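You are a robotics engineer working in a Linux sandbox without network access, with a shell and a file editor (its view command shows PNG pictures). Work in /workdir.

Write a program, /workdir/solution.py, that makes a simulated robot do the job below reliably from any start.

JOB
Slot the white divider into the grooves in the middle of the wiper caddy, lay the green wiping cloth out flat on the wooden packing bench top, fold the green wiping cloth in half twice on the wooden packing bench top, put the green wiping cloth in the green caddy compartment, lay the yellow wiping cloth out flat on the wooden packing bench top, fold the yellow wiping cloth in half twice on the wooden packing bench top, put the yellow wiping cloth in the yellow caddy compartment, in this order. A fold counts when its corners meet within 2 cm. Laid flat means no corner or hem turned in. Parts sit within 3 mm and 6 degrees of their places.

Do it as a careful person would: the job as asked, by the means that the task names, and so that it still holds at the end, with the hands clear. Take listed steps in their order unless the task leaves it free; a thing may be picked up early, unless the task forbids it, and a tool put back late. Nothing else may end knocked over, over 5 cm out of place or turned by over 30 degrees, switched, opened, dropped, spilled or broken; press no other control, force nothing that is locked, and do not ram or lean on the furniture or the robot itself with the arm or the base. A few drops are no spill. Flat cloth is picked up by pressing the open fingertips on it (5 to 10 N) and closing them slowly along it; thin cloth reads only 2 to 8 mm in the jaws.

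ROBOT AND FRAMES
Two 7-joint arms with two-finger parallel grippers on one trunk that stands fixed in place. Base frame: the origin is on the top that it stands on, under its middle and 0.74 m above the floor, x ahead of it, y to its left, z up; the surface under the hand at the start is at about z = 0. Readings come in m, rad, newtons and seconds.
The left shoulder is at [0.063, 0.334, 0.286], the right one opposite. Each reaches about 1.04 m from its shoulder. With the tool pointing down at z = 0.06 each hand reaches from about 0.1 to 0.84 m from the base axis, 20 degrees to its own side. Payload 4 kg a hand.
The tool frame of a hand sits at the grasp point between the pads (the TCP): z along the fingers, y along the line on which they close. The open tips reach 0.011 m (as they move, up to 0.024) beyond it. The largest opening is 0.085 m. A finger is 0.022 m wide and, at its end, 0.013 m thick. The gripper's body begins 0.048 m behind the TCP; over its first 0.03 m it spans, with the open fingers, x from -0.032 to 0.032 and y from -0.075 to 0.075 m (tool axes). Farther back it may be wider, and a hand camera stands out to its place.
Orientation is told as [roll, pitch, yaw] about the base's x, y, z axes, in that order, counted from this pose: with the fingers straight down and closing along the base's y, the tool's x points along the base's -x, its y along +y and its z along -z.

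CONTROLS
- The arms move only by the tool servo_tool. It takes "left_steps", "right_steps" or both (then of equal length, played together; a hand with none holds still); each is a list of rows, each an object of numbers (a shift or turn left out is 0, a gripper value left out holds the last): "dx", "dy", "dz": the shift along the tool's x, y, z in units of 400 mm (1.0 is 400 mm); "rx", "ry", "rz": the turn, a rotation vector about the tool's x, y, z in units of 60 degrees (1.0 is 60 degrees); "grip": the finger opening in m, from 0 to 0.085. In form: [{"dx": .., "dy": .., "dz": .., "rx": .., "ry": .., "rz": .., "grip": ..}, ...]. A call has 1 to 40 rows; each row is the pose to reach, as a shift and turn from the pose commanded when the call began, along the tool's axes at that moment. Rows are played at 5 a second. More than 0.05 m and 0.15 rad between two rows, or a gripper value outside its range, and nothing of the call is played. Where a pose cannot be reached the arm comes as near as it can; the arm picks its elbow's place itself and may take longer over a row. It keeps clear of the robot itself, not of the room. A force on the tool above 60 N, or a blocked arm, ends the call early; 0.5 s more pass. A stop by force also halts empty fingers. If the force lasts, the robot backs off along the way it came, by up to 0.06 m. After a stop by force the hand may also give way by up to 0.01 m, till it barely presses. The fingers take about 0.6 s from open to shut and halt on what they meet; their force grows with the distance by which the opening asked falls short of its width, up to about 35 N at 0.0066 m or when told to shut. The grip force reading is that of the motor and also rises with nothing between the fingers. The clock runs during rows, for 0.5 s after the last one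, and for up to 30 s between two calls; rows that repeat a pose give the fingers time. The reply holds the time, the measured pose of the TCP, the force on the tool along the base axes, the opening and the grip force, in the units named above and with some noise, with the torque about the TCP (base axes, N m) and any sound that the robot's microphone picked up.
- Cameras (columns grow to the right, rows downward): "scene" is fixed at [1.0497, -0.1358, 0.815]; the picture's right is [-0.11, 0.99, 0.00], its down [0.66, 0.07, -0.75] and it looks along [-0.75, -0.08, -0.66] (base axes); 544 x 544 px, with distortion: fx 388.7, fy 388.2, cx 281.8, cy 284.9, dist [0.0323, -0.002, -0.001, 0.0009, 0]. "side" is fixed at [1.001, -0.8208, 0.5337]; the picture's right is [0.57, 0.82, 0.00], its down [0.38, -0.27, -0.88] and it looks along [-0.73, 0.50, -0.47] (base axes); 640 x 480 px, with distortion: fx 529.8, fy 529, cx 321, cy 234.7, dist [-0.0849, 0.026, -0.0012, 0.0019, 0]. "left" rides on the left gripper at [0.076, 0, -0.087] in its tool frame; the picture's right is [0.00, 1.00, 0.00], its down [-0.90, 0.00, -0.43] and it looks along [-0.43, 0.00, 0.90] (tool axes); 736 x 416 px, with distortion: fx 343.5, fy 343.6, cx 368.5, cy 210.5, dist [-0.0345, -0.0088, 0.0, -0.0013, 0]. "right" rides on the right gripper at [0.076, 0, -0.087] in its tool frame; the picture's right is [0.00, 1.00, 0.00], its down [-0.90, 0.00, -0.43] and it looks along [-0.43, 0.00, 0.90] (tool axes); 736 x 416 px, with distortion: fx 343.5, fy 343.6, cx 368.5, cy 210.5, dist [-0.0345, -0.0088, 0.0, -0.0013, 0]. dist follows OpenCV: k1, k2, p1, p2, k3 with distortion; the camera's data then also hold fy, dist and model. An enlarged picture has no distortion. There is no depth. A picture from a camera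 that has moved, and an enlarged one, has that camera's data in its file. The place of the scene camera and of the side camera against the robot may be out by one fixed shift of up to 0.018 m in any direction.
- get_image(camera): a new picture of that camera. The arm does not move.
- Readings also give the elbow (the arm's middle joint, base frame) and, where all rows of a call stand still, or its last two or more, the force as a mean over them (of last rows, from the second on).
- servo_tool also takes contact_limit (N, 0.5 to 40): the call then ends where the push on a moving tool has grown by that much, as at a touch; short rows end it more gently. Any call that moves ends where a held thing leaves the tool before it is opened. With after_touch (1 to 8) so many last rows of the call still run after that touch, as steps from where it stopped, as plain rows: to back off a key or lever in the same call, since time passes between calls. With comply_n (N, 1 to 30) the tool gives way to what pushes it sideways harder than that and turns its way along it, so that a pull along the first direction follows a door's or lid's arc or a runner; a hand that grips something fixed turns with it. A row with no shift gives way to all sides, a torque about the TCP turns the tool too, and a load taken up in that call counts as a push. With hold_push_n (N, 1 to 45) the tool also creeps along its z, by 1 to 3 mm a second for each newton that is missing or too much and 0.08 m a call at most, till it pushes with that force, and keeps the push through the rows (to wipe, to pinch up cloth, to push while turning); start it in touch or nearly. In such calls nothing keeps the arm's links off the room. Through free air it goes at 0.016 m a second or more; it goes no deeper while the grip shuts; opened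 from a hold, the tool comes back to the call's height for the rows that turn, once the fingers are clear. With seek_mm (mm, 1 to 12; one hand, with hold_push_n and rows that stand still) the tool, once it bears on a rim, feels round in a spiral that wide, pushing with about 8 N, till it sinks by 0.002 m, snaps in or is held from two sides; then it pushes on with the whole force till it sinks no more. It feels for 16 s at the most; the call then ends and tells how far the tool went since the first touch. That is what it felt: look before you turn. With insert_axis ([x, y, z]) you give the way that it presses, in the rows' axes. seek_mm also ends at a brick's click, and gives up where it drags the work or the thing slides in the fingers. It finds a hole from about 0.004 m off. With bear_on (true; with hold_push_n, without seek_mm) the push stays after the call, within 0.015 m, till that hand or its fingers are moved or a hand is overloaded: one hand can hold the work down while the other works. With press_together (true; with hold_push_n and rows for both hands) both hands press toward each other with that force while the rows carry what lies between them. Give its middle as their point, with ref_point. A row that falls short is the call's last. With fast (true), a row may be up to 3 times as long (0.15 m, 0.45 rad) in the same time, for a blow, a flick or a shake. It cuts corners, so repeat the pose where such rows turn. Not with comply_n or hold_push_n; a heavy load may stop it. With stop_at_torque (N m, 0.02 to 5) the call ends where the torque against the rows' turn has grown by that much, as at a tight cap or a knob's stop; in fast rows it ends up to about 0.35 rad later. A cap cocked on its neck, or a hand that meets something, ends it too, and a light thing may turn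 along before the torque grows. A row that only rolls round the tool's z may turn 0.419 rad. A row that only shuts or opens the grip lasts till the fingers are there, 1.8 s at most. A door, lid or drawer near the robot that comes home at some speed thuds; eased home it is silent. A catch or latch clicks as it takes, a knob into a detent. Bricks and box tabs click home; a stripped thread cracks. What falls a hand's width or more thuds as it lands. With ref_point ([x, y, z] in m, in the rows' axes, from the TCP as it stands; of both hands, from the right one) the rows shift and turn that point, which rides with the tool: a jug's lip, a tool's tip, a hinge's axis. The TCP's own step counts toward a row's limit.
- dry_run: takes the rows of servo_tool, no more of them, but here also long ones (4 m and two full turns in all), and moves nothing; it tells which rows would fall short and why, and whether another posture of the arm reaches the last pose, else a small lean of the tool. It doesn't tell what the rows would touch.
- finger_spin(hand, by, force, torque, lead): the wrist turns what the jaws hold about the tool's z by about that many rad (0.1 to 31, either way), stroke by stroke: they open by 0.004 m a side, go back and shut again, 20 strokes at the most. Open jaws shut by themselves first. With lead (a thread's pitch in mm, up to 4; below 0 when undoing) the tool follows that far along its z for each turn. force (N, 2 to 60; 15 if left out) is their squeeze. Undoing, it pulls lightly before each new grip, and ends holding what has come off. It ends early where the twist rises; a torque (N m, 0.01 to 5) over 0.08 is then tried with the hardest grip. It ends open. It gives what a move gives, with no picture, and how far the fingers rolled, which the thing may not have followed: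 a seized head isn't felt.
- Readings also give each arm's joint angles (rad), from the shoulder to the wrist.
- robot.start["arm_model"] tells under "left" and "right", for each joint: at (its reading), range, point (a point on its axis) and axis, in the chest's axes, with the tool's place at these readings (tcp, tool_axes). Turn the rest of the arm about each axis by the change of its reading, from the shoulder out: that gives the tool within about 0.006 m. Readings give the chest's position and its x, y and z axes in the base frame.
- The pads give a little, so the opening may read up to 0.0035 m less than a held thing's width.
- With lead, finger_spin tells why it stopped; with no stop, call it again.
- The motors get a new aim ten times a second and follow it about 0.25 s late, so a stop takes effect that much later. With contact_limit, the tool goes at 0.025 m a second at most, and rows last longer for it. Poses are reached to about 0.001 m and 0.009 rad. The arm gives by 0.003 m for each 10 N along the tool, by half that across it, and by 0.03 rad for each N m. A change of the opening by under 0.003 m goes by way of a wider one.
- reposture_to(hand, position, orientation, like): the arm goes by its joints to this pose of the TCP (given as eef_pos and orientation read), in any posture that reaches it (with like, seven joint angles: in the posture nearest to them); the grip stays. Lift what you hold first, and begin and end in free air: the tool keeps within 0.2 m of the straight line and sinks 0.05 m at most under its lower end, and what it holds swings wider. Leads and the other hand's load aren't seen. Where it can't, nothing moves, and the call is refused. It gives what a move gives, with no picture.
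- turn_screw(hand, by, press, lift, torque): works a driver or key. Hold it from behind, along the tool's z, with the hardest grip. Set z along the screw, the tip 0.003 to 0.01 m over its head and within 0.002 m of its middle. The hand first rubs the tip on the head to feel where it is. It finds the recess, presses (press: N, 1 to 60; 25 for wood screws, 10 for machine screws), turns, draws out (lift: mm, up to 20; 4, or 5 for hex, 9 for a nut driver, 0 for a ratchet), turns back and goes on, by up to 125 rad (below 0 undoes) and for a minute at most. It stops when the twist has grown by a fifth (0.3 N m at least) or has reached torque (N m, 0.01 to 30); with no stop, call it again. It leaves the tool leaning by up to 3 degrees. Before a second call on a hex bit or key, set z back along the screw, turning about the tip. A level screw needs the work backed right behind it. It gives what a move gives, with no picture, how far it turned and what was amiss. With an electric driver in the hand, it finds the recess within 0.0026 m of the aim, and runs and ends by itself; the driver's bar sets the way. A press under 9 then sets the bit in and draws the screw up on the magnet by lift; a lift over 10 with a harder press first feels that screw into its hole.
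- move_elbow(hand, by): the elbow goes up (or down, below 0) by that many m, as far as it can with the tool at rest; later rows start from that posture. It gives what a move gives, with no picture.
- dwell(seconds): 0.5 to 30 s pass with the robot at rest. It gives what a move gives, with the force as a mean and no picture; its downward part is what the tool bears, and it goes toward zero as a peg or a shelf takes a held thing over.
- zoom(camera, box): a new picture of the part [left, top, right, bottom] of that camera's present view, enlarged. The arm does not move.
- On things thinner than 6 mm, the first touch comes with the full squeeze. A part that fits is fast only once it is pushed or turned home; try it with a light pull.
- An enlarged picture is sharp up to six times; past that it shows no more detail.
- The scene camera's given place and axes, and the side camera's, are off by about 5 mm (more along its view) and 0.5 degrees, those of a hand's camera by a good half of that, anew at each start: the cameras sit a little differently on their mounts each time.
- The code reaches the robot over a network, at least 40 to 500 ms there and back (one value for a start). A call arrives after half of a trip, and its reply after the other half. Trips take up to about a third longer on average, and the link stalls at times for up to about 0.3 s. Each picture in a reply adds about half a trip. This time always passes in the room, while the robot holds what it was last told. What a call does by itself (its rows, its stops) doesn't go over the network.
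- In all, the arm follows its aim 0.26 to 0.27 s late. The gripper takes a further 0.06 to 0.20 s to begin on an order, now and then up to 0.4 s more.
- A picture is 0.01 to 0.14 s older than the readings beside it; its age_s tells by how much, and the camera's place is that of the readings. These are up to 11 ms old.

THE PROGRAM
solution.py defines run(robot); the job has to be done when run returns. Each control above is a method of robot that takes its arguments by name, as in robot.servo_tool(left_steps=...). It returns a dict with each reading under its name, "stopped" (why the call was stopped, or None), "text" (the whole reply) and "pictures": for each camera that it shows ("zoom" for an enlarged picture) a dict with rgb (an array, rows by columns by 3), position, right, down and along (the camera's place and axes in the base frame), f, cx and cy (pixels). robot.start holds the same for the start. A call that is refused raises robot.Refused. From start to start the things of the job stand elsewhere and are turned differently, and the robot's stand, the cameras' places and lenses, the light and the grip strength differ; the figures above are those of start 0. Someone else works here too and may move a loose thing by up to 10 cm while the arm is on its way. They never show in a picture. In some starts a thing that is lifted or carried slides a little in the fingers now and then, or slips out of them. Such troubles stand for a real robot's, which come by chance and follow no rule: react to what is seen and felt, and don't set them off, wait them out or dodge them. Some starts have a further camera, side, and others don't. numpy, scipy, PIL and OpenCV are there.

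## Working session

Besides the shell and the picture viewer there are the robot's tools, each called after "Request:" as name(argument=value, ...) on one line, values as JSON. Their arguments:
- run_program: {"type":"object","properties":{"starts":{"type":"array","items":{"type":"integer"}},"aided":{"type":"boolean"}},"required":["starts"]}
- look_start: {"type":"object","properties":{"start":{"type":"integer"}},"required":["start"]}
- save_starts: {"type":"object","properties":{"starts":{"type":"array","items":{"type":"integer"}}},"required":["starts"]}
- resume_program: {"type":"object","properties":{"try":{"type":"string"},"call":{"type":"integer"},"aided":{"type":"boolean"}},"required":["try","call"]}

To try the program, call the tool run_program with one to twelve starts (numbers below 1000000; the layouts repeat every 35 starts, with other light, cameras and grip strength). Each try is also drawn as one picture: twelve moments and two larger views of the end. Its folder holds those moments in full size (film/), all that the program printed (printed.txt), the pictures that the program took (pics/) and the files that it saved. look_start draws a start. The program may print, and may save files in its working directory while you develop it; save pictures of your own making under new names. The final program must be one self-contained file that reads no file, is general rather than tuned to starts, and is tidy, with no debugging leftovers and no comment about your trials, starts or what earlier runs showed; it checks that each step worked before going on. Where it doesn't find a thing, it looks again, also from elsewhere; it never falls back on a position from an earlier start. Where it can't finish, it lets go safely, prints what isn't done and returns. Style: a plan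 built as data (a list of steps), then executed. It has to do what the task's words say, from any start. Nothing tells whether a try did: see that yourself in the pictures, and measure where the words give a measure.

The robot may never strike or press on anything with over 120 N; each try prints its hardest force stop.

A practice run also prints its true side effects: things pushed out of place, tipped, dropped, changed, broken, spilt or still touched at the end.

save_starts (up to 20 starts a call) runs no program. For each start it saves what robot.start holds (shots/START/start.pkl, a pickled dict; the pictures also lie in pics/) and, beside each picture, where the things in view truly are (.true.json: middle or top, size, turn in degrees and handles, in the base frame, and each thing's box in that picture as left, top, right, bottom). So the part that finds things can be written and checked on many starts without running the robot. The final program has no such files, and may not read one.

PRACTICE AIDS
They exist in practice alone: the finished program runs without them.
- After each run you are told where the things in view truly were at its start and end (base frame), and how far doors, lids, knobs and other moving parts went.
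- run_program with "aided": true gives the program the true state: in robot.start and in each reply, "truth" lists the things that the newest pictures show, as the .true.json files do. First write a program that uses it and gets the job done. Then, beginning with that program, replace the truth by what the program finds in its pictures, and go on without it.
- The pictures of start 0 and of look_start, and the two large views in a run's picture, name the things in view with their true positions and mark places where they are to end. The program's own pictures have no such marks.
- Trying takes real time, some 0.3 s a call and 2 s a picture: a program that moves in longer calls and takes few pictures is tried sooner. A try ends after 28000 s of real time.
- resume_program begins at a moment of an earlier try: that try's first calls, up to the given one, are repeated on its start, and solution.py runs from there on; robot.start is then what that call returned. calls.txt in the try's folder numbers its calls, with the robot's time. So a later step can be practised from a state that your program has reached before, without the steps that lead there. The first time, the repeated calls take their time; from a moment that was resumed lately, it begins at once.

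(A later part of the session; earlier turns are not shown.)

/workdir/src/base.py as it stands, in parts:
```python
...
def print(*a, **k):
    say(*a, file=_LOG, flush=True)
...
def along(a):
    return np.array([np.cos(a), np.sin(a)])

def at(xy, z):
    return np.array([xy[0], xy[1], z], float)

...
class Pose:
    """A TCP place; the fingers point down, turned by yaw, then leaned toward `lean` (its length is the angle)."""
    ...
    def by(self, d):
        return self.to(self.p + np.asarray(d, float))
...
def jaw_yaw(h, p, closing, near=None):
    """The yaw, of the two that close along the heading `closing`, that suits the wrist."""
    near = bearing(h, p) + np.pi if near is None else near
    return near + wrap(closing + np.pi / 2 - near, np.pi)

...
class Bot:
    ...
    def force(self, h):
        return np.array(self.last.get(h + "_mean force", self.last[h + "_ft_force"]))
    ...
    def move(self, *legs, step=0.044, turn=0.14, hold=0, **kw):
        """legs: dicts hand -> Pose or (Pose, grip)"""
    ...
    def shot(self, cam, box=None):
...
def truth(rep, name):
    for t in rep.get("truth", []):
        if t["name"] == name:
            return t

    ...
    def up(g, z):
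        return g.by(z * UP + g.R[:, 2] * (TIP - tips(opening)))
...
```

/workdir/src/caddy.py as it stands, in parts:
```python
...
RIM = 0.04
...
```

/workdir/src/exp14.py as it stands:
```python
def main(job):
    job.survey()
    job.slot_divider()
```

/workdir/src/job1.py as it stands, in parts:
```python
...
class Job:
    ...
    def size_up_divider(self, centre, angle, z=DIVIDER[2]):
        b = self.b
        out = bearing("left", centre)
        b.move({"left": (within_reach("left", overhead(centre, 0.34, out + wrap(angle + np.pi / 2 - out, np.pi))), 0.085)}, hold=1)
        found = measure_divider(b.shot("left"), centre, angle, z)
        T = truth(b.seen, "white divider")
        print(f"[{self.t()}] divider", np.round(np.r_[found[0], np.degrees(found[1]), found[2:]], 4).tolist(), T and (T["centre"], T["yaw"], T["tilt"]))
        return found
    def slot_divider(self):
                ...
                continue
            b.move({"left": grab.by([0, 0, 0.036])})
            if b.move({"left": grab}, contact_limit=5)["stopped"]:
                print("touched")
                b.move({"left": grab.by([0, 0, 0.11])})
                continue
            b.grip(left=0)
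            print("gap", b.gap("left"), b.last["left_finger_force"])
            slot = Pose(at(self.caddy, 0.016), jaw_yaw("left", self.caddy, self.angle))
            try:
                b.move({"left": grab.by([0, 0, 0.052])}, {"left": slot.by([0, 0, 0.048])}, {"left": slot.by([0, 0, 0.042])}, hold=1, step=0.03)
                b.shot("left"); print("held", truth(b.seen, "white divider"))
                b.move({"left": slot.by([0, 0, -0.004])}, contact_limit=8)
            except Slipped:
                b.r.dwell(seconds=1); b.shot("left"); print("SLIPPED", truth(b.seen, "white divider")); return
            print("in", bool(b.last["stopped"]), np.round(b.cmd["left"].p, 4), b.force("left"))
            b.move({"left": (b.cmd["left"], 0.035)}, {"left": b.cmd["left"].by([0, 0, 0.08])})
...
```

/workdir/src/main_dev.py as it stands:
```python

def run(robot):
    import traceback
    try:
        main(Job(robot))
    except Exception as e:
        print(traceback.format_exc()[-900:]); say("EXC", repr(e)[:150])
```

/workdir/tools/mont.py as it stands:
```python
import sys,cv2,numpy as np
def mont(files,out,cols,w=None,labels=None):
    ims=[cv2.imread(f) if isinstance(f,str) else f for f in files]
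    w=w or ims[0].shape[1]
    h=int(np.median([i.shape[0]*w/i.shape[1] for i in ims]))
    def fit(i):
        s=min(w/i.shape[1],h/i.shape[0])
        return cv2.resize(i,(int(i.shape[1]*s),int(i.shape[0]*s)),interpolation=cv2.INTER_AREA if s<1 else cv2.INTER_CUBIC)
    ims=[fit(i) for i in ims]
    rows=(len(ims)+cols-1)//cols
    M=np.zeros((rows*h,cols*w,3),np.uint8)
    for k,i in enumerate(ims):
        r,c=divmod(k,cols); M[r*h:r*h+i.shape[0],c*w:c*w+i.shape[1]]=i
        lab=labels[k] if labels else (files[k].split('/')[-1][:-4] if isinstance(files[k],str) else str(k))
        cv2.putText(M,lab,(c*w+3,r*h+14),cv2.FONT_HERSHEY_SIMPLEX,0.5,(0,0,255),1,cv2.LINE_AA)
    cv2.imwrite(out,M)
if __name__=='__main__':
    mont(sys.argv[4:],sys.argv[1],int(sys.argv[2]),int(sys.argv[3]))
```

Request:
run_program(starts=[0,2,4,8], aided=true)

```text
start 0: the program ran to its end; ended at 48 s after 22 calls; force stops 0; side effects: none; picture: runs/021_start0/film.png
truly, at the start (base frame, m): white divider middle [0.409, 0.117, 0.018], turned -48.0 degrees; green wiping cloth middle [0.433, -0.723, 0.016]; wooden packing bench top top [0.17, -0.225, 0.0], turned -90.0 degrees; green caddy compartment top [0.44, -0.085, 0.004], turned 90.0 degrees; yellow wiping cloth middle [0.128, -0.664, 0.022]; yellow caddy compartment top [0.25, -0.085, 0.004], turned 90.0 degrees; wiper caddy middle [0.345, -0.085, 0.02], turned 90.0 degrees
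truly, at the end (base frame, m): white divider middle [0.345, -0.085, 0.022], turned -90.0 degrees; green wiping cloth middle [0.433, -0.723, 0.016]; wooden packing bench top top [0.17, -0.225, 0.0], turned -90.0 degrees; green caddy compartment top [0.44, -0.085, 0.004], turned 90.0 degrees; yellow wiping cloth middle [0.128, -0.664, 0.022]; yellow caddy compartment top [0.25, -0.085, 0.004], turned 90.0 degrees; wiper caddy middle [0.345, -0.085, 0.02], turned 90.0 degrees

start 2: the program ran to its end; ended at 50 s after 22 calls; force stops 0; side effects: none; picture: runs/021_start2/film.png
truly, at the start (base frame, m): white divider middle [0.364, 0.065, 0.018], turned 8.0 degrees; green wiping cloth middle [0.444, -0.721, 0.02]; wooden packing bench top top [0.17, -0.225, 0.0], turned -90.0 degrees; green caddy compartment top [0.44, -0.085, 0.004], turned 90.0 degrees; yellow wiping cloth middle [0.168, -0.684, 0.021]; yellow caddy compartment top [0.25, -0.085, 0.004], turned 90.0 degrees; wiper caddy middle [0.345, -0.085, 0.02], turned 90.0 degrees
truly, at the end (base frame, m): white divider middle [0.345, -0.086, 0.022], turned -90.0 degrees; green wiping cloth middle [0.444, -0.721, 0.02]; wooden packing bench top top [0.17, -0.225, 0.0], turned -90.0 degrees; green caddy compartment top [0.44, -0.085, 0.004], turned 90.0 degrees; yellow wiping cloth middle [0.168, -0.684, 0.021]; yellow caddy compartment top [0.25, -0.085, 0.004], turned 90.0 degrees; wiper caddy middle [0.345, -0.085, 0.02], turned 90.0 degrees; guide trough middle [0.298, -0.085, -0.2], turned 90.0 degrees; white crossbar middle [0.402, -0.111, -0.199], turned 90.0 degrees; white crossbar middle [0.402, -0.059, -0.199], turned 93.0 degrees

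start 4: the program ran to its end; ended at 44 s after 22 calls; force stops 0; side effects: none; picture: runs/021_start4/film.png
truly, at the start (base frame, m): white divider middle [0.397, 0.141, 0.018], turned 62.0 degrees; green wiping cloth middle [0.387, -0.598, 0.02]; wooden packing bench top top [0.17, -0.225, 0.0], turned -90.0 degrees; green caddy compartment top [0.44, -0.085, 0.004], turned 90.0 degrees; yellow wiping cloth middle [0.102, -0.608, 0.016]; yellow caddy compartment top [0.25, -0.085, 0.004], turned 90.0 degrees; wiper caddy middle [0.345, -0.085, 0.02], turned 90.0 degrees
truly, at the end (base frame, m): white divider middle [0.344, -0.084, 0.022], turned 90.0 degrees; green wiping cloth middle [0.387, -0.598, 0.02]; wooden packing bench top top [0.17, -0.225, 0.0], turned -90.0 degrees; green caddy compartment top [0.439, -0.085, 0.004], turned 90.0 degrees; yellow wiping cloth middle [0.102, -0.608, 0.016]; yellow caddy compartment top [0.249, -0.085, 0.004], turned 90.0 degrees; wiper caddy middle [0.344, -0.085, 0.02], turned 90.0 degrees

start 8: the program ran to its end; ended at 43 s after 22 calls; force stops 0; side effects: none; picture: runs/021_start8/film.png
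truly, at the start (base frame, m): white divider middle [0.415, 0.525, 0.018], turned 48.0 degrees; green wiping cloth middle [0.404, -0.317, 0.016]; wooden packing bench top top [0.17, 0.175, 0.0], turned -90.0 degrees; green caddy compartment top [0.44, 0.315, 0.004], turned 90.0 degrees; yellow wiping cloth middle [0.132, -0.185, 0.021]; yellow caddy compartment top [0.25, 0.315, 0.004], turned 90.0 degrees; wiper caddy middle [0.345, 0.315, 0.02], turned 90.0 degrees
truly, at the end (base frame, m): white divider middle [0.344, 0.315, 0.041], turned -90.0 degrees; green wiping cloth middle [0.404, -0.317, 0.016]; wooden packing bench top top [0.17, 0.175, 0.0], turned -90.0 degrees; green caddy compartment top [0.44, 0.316, 0.004], turned 90.0 degrees; yellow wiping cloth middle [0.132, -0.185, 0.021]; yellow caddy compartment top [0.25, 0.316, 0.004], turned 90.0 degrees; wiper caddy middle [0.345, 0.316, 0.02], turned 90.0 degrees; white crossbar middle [0.402, 0.289, -0.199], turned 90.0 degrees; white crossbar middle [0.402, 0.341, -0.199], turned 93.0 degrees
```

```bash
cd /workdir; for d in runs/021_*; do echo == $d; sed -e "s/'name': 'white divider', //; s/'size': \[0.178, 0.016, 0.036\], //; s/, 'foot_top_z.*//; s/stopped in row.*got/stop/" $d/log.txt | cut -c1-170; done; R=runs/021_start2/pics; python3 tools/mont.py view/a.png 3 540 $(ls $R/*.png | grep -v 000_ | tail -6)
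```

```text
== runs/021_start0
caddy [[0.3452, -0.0848, -0.0028, -0.0064], [0.3452, -0.0851, -0.0035, -0.006]]
[27] divider [0.4086, 0.1173, -48.3002, 0.1745, 0.0157] ([0.409, 0.117, 0.018], -48.0, 0)
again [0.41, 0.1162, -48.1299, 0.1724, 0.0153]
gap 0.0158 34.7
held {'centre': [0.345, -0.085, 0.064], 'yaw': -90.0, 'tilt': 0
in False [ 0.345 -0.085  0.012] [-0.9  1.4  6.5]
[48] divider [0.3452, -0.0839, -90.2446, 0.174, 0.0158] ([0.345, -0.085, 0.022], -90.0, 0)
== runs/021_start2
caddy [[0.3414, -0.0866, 0.0013, -0.0005], [0.3485, -0.0844, 0.0006, -0.001]]
[25] divider [0.3635, 0.0642, -171.5378, 0.1756, 0.0154] ([0.364, 0.065, 0.018], 8.0, 0)
again [0.3639, 0.0633, -171.6186, 0.1764, 0.0155]
gap 0.0159 25.2
held {'centre': [0.344, -0.086, 0.064], 'yaw': -90.0, 'tilt': 0
in False [ 0.345 -0.086  0.012] [-0.5  1.8  5.2]
[49] divider [0.3447, -0.0872, -90.1622, 0.1755, 0.0154] ([0.345, -0.086, 0.022], -90.0, 0)
== runs/021_start4
caddy [[0.3433, -0.0853, 0.0003, -0.0066], [0.3451, -0.0832, 0.0004, -0.0063]]
[24] divider [0.3957, 0.1409, 62.5367, 0.1737, 0.0152] ([0.397, 0.141, 0.018], 62.0, 0)
again [0.3958, 0.1406, 62.542, 0.1715, 0.015]
gap 0.0158 32.1
held {'centre': [0.344, -0.084, 0.063], 'yaw': 90.0, 'tilt': 0
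in True [ 0.344 -0.085  0.017] [0.  1.  2.1]
[44] divider [0.3431, -0.0827, 89.9513, 0.173, 0.0156] ([0.344, -0.084, 0.022], 90.0, 0)
== runs/021_start8
caddy [[0.3436, 0.3162, -0.0056, 0.0012], [0.3439, 0.3153, -0.0046, 0.0012]]
[23] divider [0.4133, 0.5257, -131.8421, 0.1772, 0.0157] ([0.415, 0.525, 0.018], 48.0, 0)
again [0.4136, 0.5248, -131.9809, 0.178, 0.0158]
gap 0.016 33.1
held {'centre': [0.344, 0.314, 0.066], 'yaw': -90.0, 'tilt': 1
in True [0.344 0.315 0.032] [ 0.4 -2.5  0. ]
[43] divider [0.3426, 0.3129, 89.5652, 0.1848, 0.0173] ([0.344, 0.315, 0.041], -90.0, 12)
```

```bash
cd /workdir && python3 - <<'EOF'
s=open('src/job1.py').read()
a=s.index("            slot = Pose(at(self.caddy, 0.016)")
s=s[:a]+'''            try:
                if self.lower_into_grooves(grab):
                    self.size_up_divider(self.caddy, self.angle + np.pi / 2, RIM)
                    return
            except Slipped:
                b.r.dwell(seconds=1); b.shot("left"); print("SLIPPED", truth(b.seen, "white divider")); return
    def lower_into_grooves(self, grab):
        """One end goes in first and is eased against its wall, which lines the other end up."""
        b = self.b
        slot = Pose(at(self.caddy, 0.016), jaw_yaw("left", self.caddy, self.angle))
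        way = along(self.angle + np.pi / 2)
        def tilted(shift, z, tilt=0.045):
            return Pose(slot.p + at(way * shift, z), slot.yaw, -way * tilt)
        b.move({"left": grab.by([0, 0, 0.056])}, {"left": tilted(-0.003, 0.052)}, {"left": tilted(-0.003, 0.046)}, hold=1, step=0.03)
        b.shot("left"); print("held", truth(b.seen, "white divider"))
        if not b.move({"left": tilted(-0.003, 0.0365)}, contact_limit=6)["stopped"]:
            b.move({"left": tilted(0.002, 0.0365)}, step=0.002, hold=1)
            print("side", b.force("left"))
            b.move({"left": tilted(0.0015, 0.031, 0)}, {"left": tilted(0.0005, 0.02, 0)}, {"left": tilted(0.0005, -0.004, 0)}, contact_limit=8)
        print("in", bool(b.last["stopped"]), np.round(b.cmd["left"].p, 4), b.force("left"))
        seated = b.cmd["left"].p[2] < slot.p[2] + 0.004
        if not seated:
            b.move({"left": slot.by([0, 0, 0.065])}, {"left": grab.by([0, 0, 0.07])}, {"left": grab.by([0, 0, 0.03])}, step=0.03)
            b.move({"left": grab.by([0, 0, -0.004])}, contact_limit=12)
        b.move({"left": (b.cmd["left"], 0.035)}, {"left": b.cmd["left"].by([0, 0, 0.08])})
        return seated
'''
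open('src/job1.py','w').write(s)
EOF
cat src/base.py src/air.py src/table.py src/caddy.py src/job1.py src/exp14.py src/main_dev.py > solution.py
```

```text
(no output)
```

Request:
run_program(starts=[8,1,3,5,6,7,9,10,11,12,13,14], aided=true)

```text
start 8: the program ran to its end; ended at 46 s after 24 calls; force stops 0; side effects: none; picture: runs/022_start8/film.png
truly, at the start (base frame, m): white divider middle [0.415, 0.525, 0.018], turned 48.0 degrees; green wiping cloth middle [0.404, -0.317, 0.016]; wooden packing bench top top [0.17, 0.175, 0.0], turned -90.0 degrees; green caddy compartment top [0.44, 0.315, 0.004], turned 90.0 degrees; yellow wiping cloth middle [0.132, -0.185, 0.021]; yellow caddy compartment top [0.25, 0.315, 0.004], turned 90.0 degrees; wiper caddy middle [0.345, 0.315, 0.02], turned 90.0 degrees
truly, at the end (base frame, m): white divider middle [0.343, 0.314, 0.022], turned -90.0 degrees; green wiping cloth middle [0.404, -0.317, 0.016]; wooden packing bench top top [0.17, 0.175, 0.0], turned -90.0 degrees; green caddy compartment top [0.438, 0.315, 0.004], turned 90.0 degrees; yellow wiping cloth middle [0.132, -0.185, 0.021]; yellow caddy compartment top [0.248, 0.315, 0.004], turned 90.0 degrees; wiper caddy middle [0.343, 0.315, 0.02], turned 90.0 degrees; white crossbar middle [0.402, 0.341, -0.199], turned 93.0 degrees; white crossbar middle [0.402, 0.289, -0.199], turned 90.0 degrees

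start 1: the program ran to its end; ended at 83 s after 41 calls; force stops 0; side effects: none; picture: runs/022_start1/film.png
truly, at the start (base frame, m): white divider middle [0.487, 0.121, 0.018], turned 96.0 degrees; green wiping cloth middle [0.454, -0.647, 0.015]; wooden packing bench top top [0.17, -0.225, 0.0], turned -90.0 degrees; green caddy compartment top [0.44, -0.085, 0.004], turned 90.0 degrees; yellow wiping cloth middle [0.125, -0.607, 0.021]; yellow caddy compartment top [0.25, -0.085, 0.004], turned 90.0 degrees; wiper caddy middle [0.345, -0.085, 0.02], turned 90.0 degrees
truly, at the end (base frame, m): white divider middle [0.343, -0.085, 0.022], turned 90.0 degrees; green wiping cloth middle [0.454, -0.647, 0.015]; wooden packing bench top top [0.17, -0.225, 0.0], turned -90.0 degrees; green caddy compartment top [0.438, -0.084, 0.004], turned 90.0 degrees; yellow wiping cloth middle [0.125, -0.607, 0.021]; yellow caddy compartment top [0.248, -0.084, 0.004], turned 90.0 degrees; wiper caddy middle [0.343, -0.084, 0.02], turned 90.0 degrees

start 3: the program ran to its end; ended at 48 s after 24 calls; force stops 0; side effects: none; picture: runs/022_start3/film.png
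truly, at the start (base frame, m): white divider middle [0.333, 0.166, 0.018], turned -176.0 degrees; green wiping cloth middle [0.449, -0.617, 0.018]; wooden packing bench top top [0.17, -0.225, 0.0], turned -90.0 degrees; green caddy compartment top [0.44, -0.085, 0.004], turned 90.0 degrees; yellow wiping cloth middle [0.128, -0.624, 0.021]; yellow caddy compartment top [0.25, -0.085, 0.004], turned 90.0 degrees; wiper caddy middle [0.345, -0.085, 0.02], turned 90.0 degrees
truly, at the end (base frame, m): white divider middle [0.345, -0.083, 0.022], turned 90.0 degrees; green wiping cloth middle [0.449, -0.617, 0.018]; wooden packing bench top top [0.17, -0.225, 0.0], turned -90.0 degrees; green caddy compartment top [0.44, -0.084, 0.004], turned 90.0 degrees; yellow wiping cloth middle [0.128, -0.624, 0.021]; yellow caddy compartment top [0.25, -0.084, 0.004], turned 90.0 degrees; wiper caddy middle [0.345, -0.084, 0.02], turned 90.0 degrees; guide trough middle [0.298, -0.085, -0.2], turned 90.0 degrees; white crossbar middle [0.402, -0.111, -0.199], turned 90.0 degrees; white crossbar middle [0.402, -0.059, -0.199], turned 93.0 degrees

start 5: the program ran to its end; ended at 46 s after 24 calls; force stops 0; side effects: none; picture: runs/022_start5/film.png
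truly, at the start (base frame, m): white divider middle [0.391, 0.087, 0.018], turned -20.0 degrees; green wiping cloth middle [0.406, -0.623, 0.019]; wooden packing bench top top [0.17, -0.225, 0.0], turned -90.0 degrees; green caddy compartment top [0.44, -0.085, 0.004], turned 90.0 degrees; yellow wiping cloth middle [0.176, -0.71, 0.021]; yellow caddy compartment top [0.25, -0.085, 0.004], turned 90.0 degrees; wiper caddy middle [0.345, -0.085, 0.02], turned 90.0 degrees
truly, at the end (base frame, m): white divider middle [0.345, -0.084, 0.022], turned -90.0 degrees; green wiping cloth middle [0.406, -0.623, 0.019]; wooden packing bench top top [0.17, -0.225, 0.0], turned -90.0 degrees; green caddy compartment top [0.44, -0.083, 0.004], turned 90.0 degrees; yellow wiping cloth middle [0.176, -0.71, 0.021]; yellow caddy compartment top [0.25, -0.083, 0.004], turned 90.0 degrees; wiper caddy middle [0.345, -0.083, 0.02], turned 90.0 degrees; guide trough middle [0.298, -0.085, -0.2], turned 90.0 degrees; white crossbar middle [0.402, -0.059, -0.199], turned 93.0 degrees; white crossbar middle [0.402, -0.111, -0.199], turned 90.0 degrees

start 6: the program ran to its end; ended at 48 s after 24 calls; force stops 0; side effects: none; picture: runs/022_start6/film.png
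truly, at the start (base frame, m): white divider middle [0.331, 0.121, 0.018], turned 22.0 degrees; green wiping cloth middle [0.377, -0.661, 0.019]; wooden packing bench top top [0.17, -0.225, 0.0], turned -90.0 degrees; green caddy compartment top [0.44, -0.085, 0.004], turned 90.0 degrees; yellow wiping cloth middle [0.137, -0.661, 0.02]; yellow caddy compartment top [0.25, -0.085, 0.004], turned 90.0 degrees; wiper caddy middle [0.345, -0.085, 0.02], turned 90.0 degrees; white crossbar middle [0.402, -0.059, -0.199], turned 93.0 degrees; white crossbar middle [0.402, -0.007, -0.199], turned 86.0 degrees; white crossbar middle [0.402, -0.111, -0.199], turned 90.0 degrees
truly, at the end (base frame, m): white divider middle [0.346, -0.085, 0.022], turned -90.0 degrees; green wiping cloth middle [0.377, -0.661, 0.019]; wooden packing bench top top [0.17, -0.225, 0.0], turned -90.0 degrees; green caddy compartment top [0.441, -0.084, 0.004], turned 90.0 degrees; yellow wiping cloth middle [0.137, -0.661, 0.02]; yellow caddy compartment top [0.251, -0.084, 0.004], turned 90.0 degrees; wiper caddy middle [0.346, -0.084, 0.02], turned 90.0 degrees; guide trough middle [0.298, -0.085, -0.2], turned 90.0 degrees; white crossbar middle [0.402, -0.111, -0.199], turned 90.0 degrees; white crossbar middle [0.402, -0.059, -0.199], turned 93.0 degrees

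start 7: the program ran to its end; ended at 57 s after 24 calls; force stops 0; side effects: none; picture: runs/022_start7/film.png
truly, at the start (base frame, m): white divider middle [0.409, 0.136, 0.018], turned -32.0 degrees; green wiping cloth middle [0.369, -0.745, 0.014]; wooden packing bench top top [0.17, -0.225, 0.0], turned -90.0 degrees; green caddy compartment top [0.44, -0.085, 0.004], turned 90.0 degrees; yellow wiping cloth middle [0.117, -0.687, 0.021]; yellow caddy compartment top [0.25, -0.085, 0.004], turned 90.0 degrees; wiper caddy middle [0.345, -0.085, 0.02], turned 90.0 degrees
truly, at the end (base frame, m): white divider middle [0.346, -0.084, 0.022], turned -90.0 degrees; green wiping cloth middle [0.369, -0.745, 0.014]; wooden packing bench top top [0.17, -0.225, 0.0], turned -90.0 degrees; green caddy compartment top [0.441, -0.084, 0.004], turned 90.0 degrees; yellow wiping cloth middle [0.117, -0.687, 0.021]; yellow caddy compartment top [0.251, -0.083, 0.004], turned 90.0 degrees; wiper caddy middle [0.346, -0.083, 0.02], turned 90.0 degrees

start 9: the program ran to its end; ended at 46 s after 24 calls; force stops 0; side effects: none; picture: runs/022_start9/film.png
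truly, at the start (base frame, m): white divider middle [0.322, 0.161, 0.018], turned 14.0 degrees; green wiping cloth middle [0.395, -0.728, 0.021]; wooden packing bench top top [0.17, -0.225, 0.0], turned -90.0 degrees; green caddy compartment top [0.44, -0.085, 0.004], turned 90.0 degrees; yellow wiping cloth middle [0.138, -0.714, 0.02]; yellow caddy compartment top [0.25, -0.085, 0.004], turned 90.0 degrees; wiper caddy middle [0.345, -0.085, 0.02], turned 90.0 degrees
truly, at the end (base frame, m): white divider middle [0.345, -0.084, 0.022], turned -90.0 degrees; green wiping cloth middle [0.395, -0.728, 0.021]; wooden packing bench top top [0.17, -0.225, 0.0], turned -90.0 degrees; green caddy compartment top [0.441, -0.083, 0.004], turned 90.0 degrees; yellow wiping cloth middle [0.138, -0.714, 0.02]; yellow caddy compartment top [0.251, -0.083, 0.004], turned 90.0 degrees; wiper caddy middle [0.346, -0.083, 0.02], turned 90.0 degrees

start 10: the program ran to its end; ended at 49 s after 24 calls; force stops 0; side effects: none; picture: runs/022_start10/film.png
truly, at the start (base frame, m): white divider middle [0.465, 0.15, 0.018], turned -115.0 degrees; green wiping cloth middle [0.418, -0.704, 0.019]; wooden packing bench top top [0.17, -0.225, 0.0], turned -90.0 degrees; green caddy compartment top [0.44, -0.085, 0.004], turned 90.0 degrees; yellow wiping cloth middle [0.157, -0.677, 0.021]; yellow caddy compartment top [0.25, -0.085, 0.004], turned 90.0 degrees; wiper caddy middle [0.345, -0.085, 0.02], turned 90.0 degrees
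truly, at the end (base frame, m): white divider middle [0.345, -0.083, 0.022], turned 90.0 degrees; green wiping cloth middle [0.418, -0.704, 0.019]; wooden packing bench top top [0.17, -0.225, 0.0], turned -90.0 degrees; green caddy compartment top [0.44, -0.084, 0.004], turned 90.0 degrees; yellow wiping cloth middle [0.157, -0.677, 0.021]; yellow caddy compartment top [0.25, -0.084, 0.004], turned 90.0 degrees; wiper caddy middle [0.345, -0.084, 0.02], turned 90.0 degrees; guide trough middle [0.298, -0.085, -0.2], turned 90.0 degrees; white crossbar middle [0.402, -0.111, -0.199], turned 90.0 degrees; white crossbar middle [0.402, -0.059, -0.199], turned 93.0 degrees

start 11: the program ran to its end; ended at 46 s after 24 calls; force stops 0; side effects: none; picture: runs/022_start11/film.png
truly, at the start (base frame, m): white divider middle [0.403, 0.121, 0.018], turned 59.0 degrees; green wiping cloth middle [0.446, -0.66, 0.014]; wooden packing bench top top [0.17, -0.225, 0.0], turned -90.0 degrees; green caddy compartment top [0.44, -0.085, 0.004], turned 90.0 degrees; yellow wiping cloth middle [0.13, -0.596, 0.02]; yellow caddy compartment top [0.25, -0.085, 0.004], turned 90.0 degrees; wiper caddy middle [0.345, -0.085, 0.02], turned 90.0 degrees
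truly, at the end (base frame, m): white divider middle [0.345, -0.084, 0.022], turned 90.0 degrees; green wiping cloth middle [0.446, -0.66, 0.014]; wooden packing bench top top [0.17, -0.225, 0.0], turned -90.0 degrees; green caddy compartment top [0.44, -0.084, 0.004], turned 90.0 degrees; yellow wiping cloth middle [0.13, -0.596, 0.02]; yellow caddy compartment top [0.25, -0.083, 0.004], turned 90.0 degrees; wiper caddy middle [0.345, -0.083, 0.02], turned 90.0 degrees; white crossbar middle [0.402, -0.059, -0.199], turned 93.0 degrees; white crossbar middle [0.402, -0.111, -0.199], turned 90.0 degrees

start 12: the program ran to its end; ended at 117 s after 54 calls; force stops 0; side effects: none; picture: runs/022_start12/film.png
truly, at the start (base frame, m): white divider middle [0.38, 0.134, 0.018], turned -148.0 degrees; green wiping cloth middle [0.428, -0.681, 0.022]; wooden packing bench top top [0.17, -0.225, 0.0], turned -90.0 degrees; green caddy compartment top [0.44, -0.085, 0.004], turned 90.0 degrees; yellow wiping cloth middle [0.168, -0.698, 0.02]; yellow caddy compartment top [0.25, -0.085, 0.004], turned 90.0 degrees; wiper caddy middle [0.345, -0.085, 0.02], turned 90.0 degrees
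truly, at the end (base frame, m): white divider middle [0.347, -0.083, 0.022], turned 90.0 degrees; green wiping cloth middle [0.428, -0.681, 0.022]; wooden packing bench top top [0.17, -0.225, 0.0], turned -90.0 degrees; green caddy compartment top [0.442, -0.082, 0.004], turned 90.0 degrees; yellow wiping cloth middle [0.168, -0.698, 0.02]; yellow caddy compartment top [0.252, -0.082, 0.004], turned 90.0 degrees; wiper caddy middle [0.347, -0.082, 0.02], turned 90.0 degrees; guide trough middle [0.298, -0.085, -0.2], turned 90.0 degrees; white crossbar middle [0.402, -0.059, -0.199], turned 93.0 degrees; white crossbar middle [0.402, -0.111, -0.199], turned 90.0 degrees

start 13: the program ran to its end; ended at 81 s after 41 calls; force stops 0; side effects: none; picture: runs/022_start13/film.png
truly, at the start (base frame, m): white divider middle [0.315, 0.132, 0.018], turned 119.0 degrees; green wiping cloth middle [0.386, -0.621, 0.018]; wooden packing bench top top [0.17, -0.225, 0.0], turned -90.0 degrees; green caddy compartment top [0.44, -0.085, 0.004], turned 90.0 degrees; yellow wiping cloth middle [0.18, -0.673, 0.018]; yellow caddy compartment top [0.25, -0.085, 0.004], turned 90.0 degrees; wiper caddy middle [0.345, -0.085, 0.02], turned 90.0 degrees
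truly, at the end (base frame, m): white divider middle [0.345, -0.084, 0.022], turned 90.0 degrees; green wiping cloth middle [0.386, -0.621, 0.018]; wooden packing bench top top [0.17, -0.225, 0.0], turned -90.0 degrees; green caddy compartment top [0.44, -0.083, 0.004], turned 90.0 degrees; yellow wiping cloth middle [0.18, -0.673, 0.018]; yellow caddy compartment top [0.25, -0.083, 0.004], turned 90.0 degrees; wiper caddy middle [0.345, -0.083, 0.02], turned 90.0 degrees

start 14: the program ran to its end; ended at 52 s after 25 calls; force stops 0; side effects: none; picture: runs/022_start14/film.png
truly, at the start (base frame, m): white divider middle [0.321, 0.529, 0.018], turned -72.0 degrees; green wiping cloth middle [0.409, -0.253, 0.019]; wooden packing bench top top [0.17, 0.175, 0.0], turned -90.0 degrees; green caddy compartment top [0.44, 0.315, 0.004], turned 90.0 degrees; yellow wiping cloth middle [0.167, -0.218, 0.018]; yellow caddy compartment top [0.25, 0.315, 0.004], turned 90.0 degrees; wiper caddy middle [0.345, 0.315, 0.02], turned 90.0 degrees
truly, at the end (base frame, m): white divider middle [0.345, 0.315, 0.022], turned 90.0 degrees; green wiping cloth middle [0.409, -0.253, 0.019]; wooden packing bench top top [0.17, 0.175, 0.0], turned -90.0 degrees; green caddy compartment top [0.44, 0.315, 0.004], turned 90.0 degrees; yellow wiping cloth middle [0.167, -0.218, 0.018]; yellow caddy compartment top [0.25, 0.315, 0.004], turned 90.0 degrees; wiper caddy middle [0.345, 0.315, 0.02], turned 90.0 degrees
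```

```bash
cd /workdir; for d in runs/022_*; do echo == $d; sed -e "s/'name': 'white divider', //; s/'size': \[0.178, 0.016, 0.036\], //; s/, 'foot_top_z.*//; s/stopped in row.*got/stop/" $d/log.txt | grep -v "^again\|^caddy\|^gap" | tr '\n' ' ' | sed 's/divider \[[^]]*\]//g' | cut -c1-700; echo; done
```

```text
== runs/022_start1
[26]  ([0.487, 0.121, 0.018], 96.0, 0) held {'centre': [0.345, -0.088, 0.063], 'yaw': 90.0, 'tilt': 3 side [ 0.8 -1.6 -0.6] in True [ 0.344 -0.085  0.021] [-0.6  0.1  0.9] [60]  ([0.488, 0.121, 0.018], 96.0, 0) held {'centre': [0.343, -0.088, 0.067], 'yaw': 90.0, 'tilt': 3 side [-0.1 -0.5 -0.1] in True [ 0.343 -0.084  0.016] [-0.7 -0.4  1.4] [83]  ([0.343, -0.085, 0.022], 90.0, 0) 

== runs/022_start10
[25]  ([0.465, 0.15, 0.018], -115.0, 0) held {'centre': [0.345, -0.087, 0.068], 'yaw': 90.0, 'tilt': 3 side [ 0.4 -0.4 -1.2] in True [ 0.345 -0.083  0.017] [-1.3  0.2  1.7] [49]  ([0.345, -0.083, 0.022], 90.0, 0) 

== runs/022_start11
[25]  ([0.403, 0.121, 0.018], 59.0, 0) held {'centre': [0.345, -0.087, 0.068], 'yaw': 90.0, 'tilt': 3 side [-0.2 -1.6  0.7] in True [ 0.344 -0.085  0.016] [-0.2  1.  -0.2] [45]  ([0.345, -0.084, 0.022], 90.0, 0) 

== runs/022_start12
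[26]  ([0.38, 0.134, 0.018], -148.0, 0) held {'centre': [0.345, -0.088, 0.056], 'yaw': 90.0, 'tilt': 2 in True [ 0.346 -0.088  0.061] [-1.1  0.3 -0.4] [58]  ([0.378, 0.135, 0.018], -148.0, 0) held {'centre': [0.346, -0.089, 0.058], 'yaw': 90.0, 'tilt': 2 in True [ 0.346 -0.087  0.057] [-0.1  0.2 -0.1]   t=85.3 n=9 left p=[0.291 0.014 0.426] err=6.5mm 0.009 f=[-0.1, 0.0, 0.0] gap=0.0851 q=[ 1.17  0.09  0.05  1.34  0.22  1.6  -1.1 ] stop=None [91]  ([0.38, 0.136, 0.018], -148.0, 0) held {'centre': [0.347, -0.083, 0.066], 'yaw': 90.0, 'tilt': 2 side [ 0.1 -0.6 -0.3] in True [ 0.348 -0.084  0.014] [-0.3 -0.1  0.8] [116]  ([0.347, -0.083, 0.022], 90.0, 0) 

== runs/022_start13
[27]  ([0.315, 0.132, 0.018], 119.0, 0) held {'centre': [0.345, -0.086, 0.049], 'yaw': 90.0, 'tilt': 1 side [ 0.8 -0.8 -1.5] in True [ 0.346 -0.085  0.035] [-0.3 -0.7 -0.1] [58]  ([0.316, 0.132, 0.018], 119.0, 0) held {'centre': [0.346, -0.087, 0.067], 'yaw': 90.0, 'tilt': 3 side [-0.3 -0.1  0.1] in True [ 0.345 -0.083  0.016] [ 0.2 -0.3  1.8] [81]  ([0.345, -0.084, 0.022], 90.0, 0) 

== runs/022_start14
[26]  ([0.321, 0.529, 0.018], -72.0, 0) held {'centre': [0.346, 0.311, 0.068], 'yaw': 90.0, 'tilt': 3 side [-0.1  0.8 -0.7] in True [0.345 0.315 0.016] [-1.1 -0.2  1.6] [52]  ([0.345, 0.315, 0.022], 90.0, 0) 

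== runs/022_start3
[26]  ([0.333, 0.166, 0.018], -176.0, 0) held {'centre': [0.346, -0.088, 0.066], 'yaw': 90.0, 'tilt': 3 side [ 0.1 -0.9 -0.6] in True [ 0.345 -0.083  0.017] [-0.4  0.6  0.6] [48]  ([0.345, -0.083, 0.022], 90.0, 0) 

== runs/022_start5
[24]  ([0.391, 0.087, 0.018], -20.0, 0) held {'centre': [0.345, -0.087, 0.067], 'yaw': -90.0, 'tilt': 3 side [ 0.  -0.9 -0.4] in True [ 0.345 -0.084  0.017] [0.1 0.8 0.6] [46]  ([0.345, -0.084, 0.022], -90.0, 0) 

== runs/022_start6
[25]  ([0.331, 0.121, 0.018], 22.0, 0) held {'centre': [0.345, -0.087, 0.067], 'yaw': -90.0, 'tilt': 3 side [-0.7 -0.3 -1. ] in True [ 0.346 -0.086  0.016] [ 0.1 -0.2 -0.4] [48]  ([0.346, -0.085, 0.022], -90.0, 0) 

== runs/022_start7
[30]  ([0.409, 0.136, 0.018], -32.0, 0) held {'centre': [0.346, -0.087, 0.069], 'yaw': -90.0, 'tilt': 3 side [-0.1 -0.9 -0.6] in True [ 0.346 -0.084  0.015] [-0.3 -0.2  0.1] [56]  ([0.346, -0.084, 0.022], -90.0, 0) 

== runs/022_start8
[23]  ([0.415, 0.525, 0.018], 48.0, 0) held {'centre': [0.344, 0.312, 0.07], 'yaw': -90.0, 'tilt': 3 side [ 1.9 -0.5 -0.6] in True [0.343 0.315 0.014] [ 1.6 -0.3 -0.2] [46]  ([0.343, 0.314, 0.022], -90.0, 0) 

== runs/022_start9
[24]  ([0.322, 0.161, 0.018], 14.0, 0) held {'centre': [0.346, -0.087, 0.068], 'yaw': -90.0, 'tilt': 3 side [ 0.  -1.1 -0.1] in True [ 0.345 -0.085  0.015] [0.8 0.1 0.5] [46]  ([0.345, -0.084, 0.022], -90.0, 0) 
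```

```bash
cd /workdir; ls; ls src tools; wc -l src/*.py
```

```text
pics
runs
shots
solution.py
src
start0
tools
view
src:
air.py
base.py
base0.py
caddy.py
exp1.py
exp10.py
exp11.py
exp12.py
exp13.py
exp14.py
exp2.py
exp3.py
exp4.py
exp5.py
exp6.py
exp7.py
exp8.py
exp9.py
job1.py
main_dev.py
table.py
table_old.py

tools:
colstat.py
env.py
hangvis.py
last.sh
mont.py
show.sh
summ.py
  109 src/air.py
  257 src/base.py
  133 src/base0.py
  108 src/caddy.py
   49 src/exp1.py
  174 src/exp10.py
   95 src/exp11.py
   89 src/exp12.py
   44 src/exp13.py
    3 src/exp14.py
   23 src/exp2.py
    8 src/exp3.py
   35 src/exp4.py
   32 src/exp5.py
   44 src/exp6.py
   15 src/exp7.py
   20 src/exp8.py
  151 src/exp9.py
  101 src/job1.py
    7 src/main_dev.py
   80 src/table.py
   80 src/table_old.py
 1657 total
```

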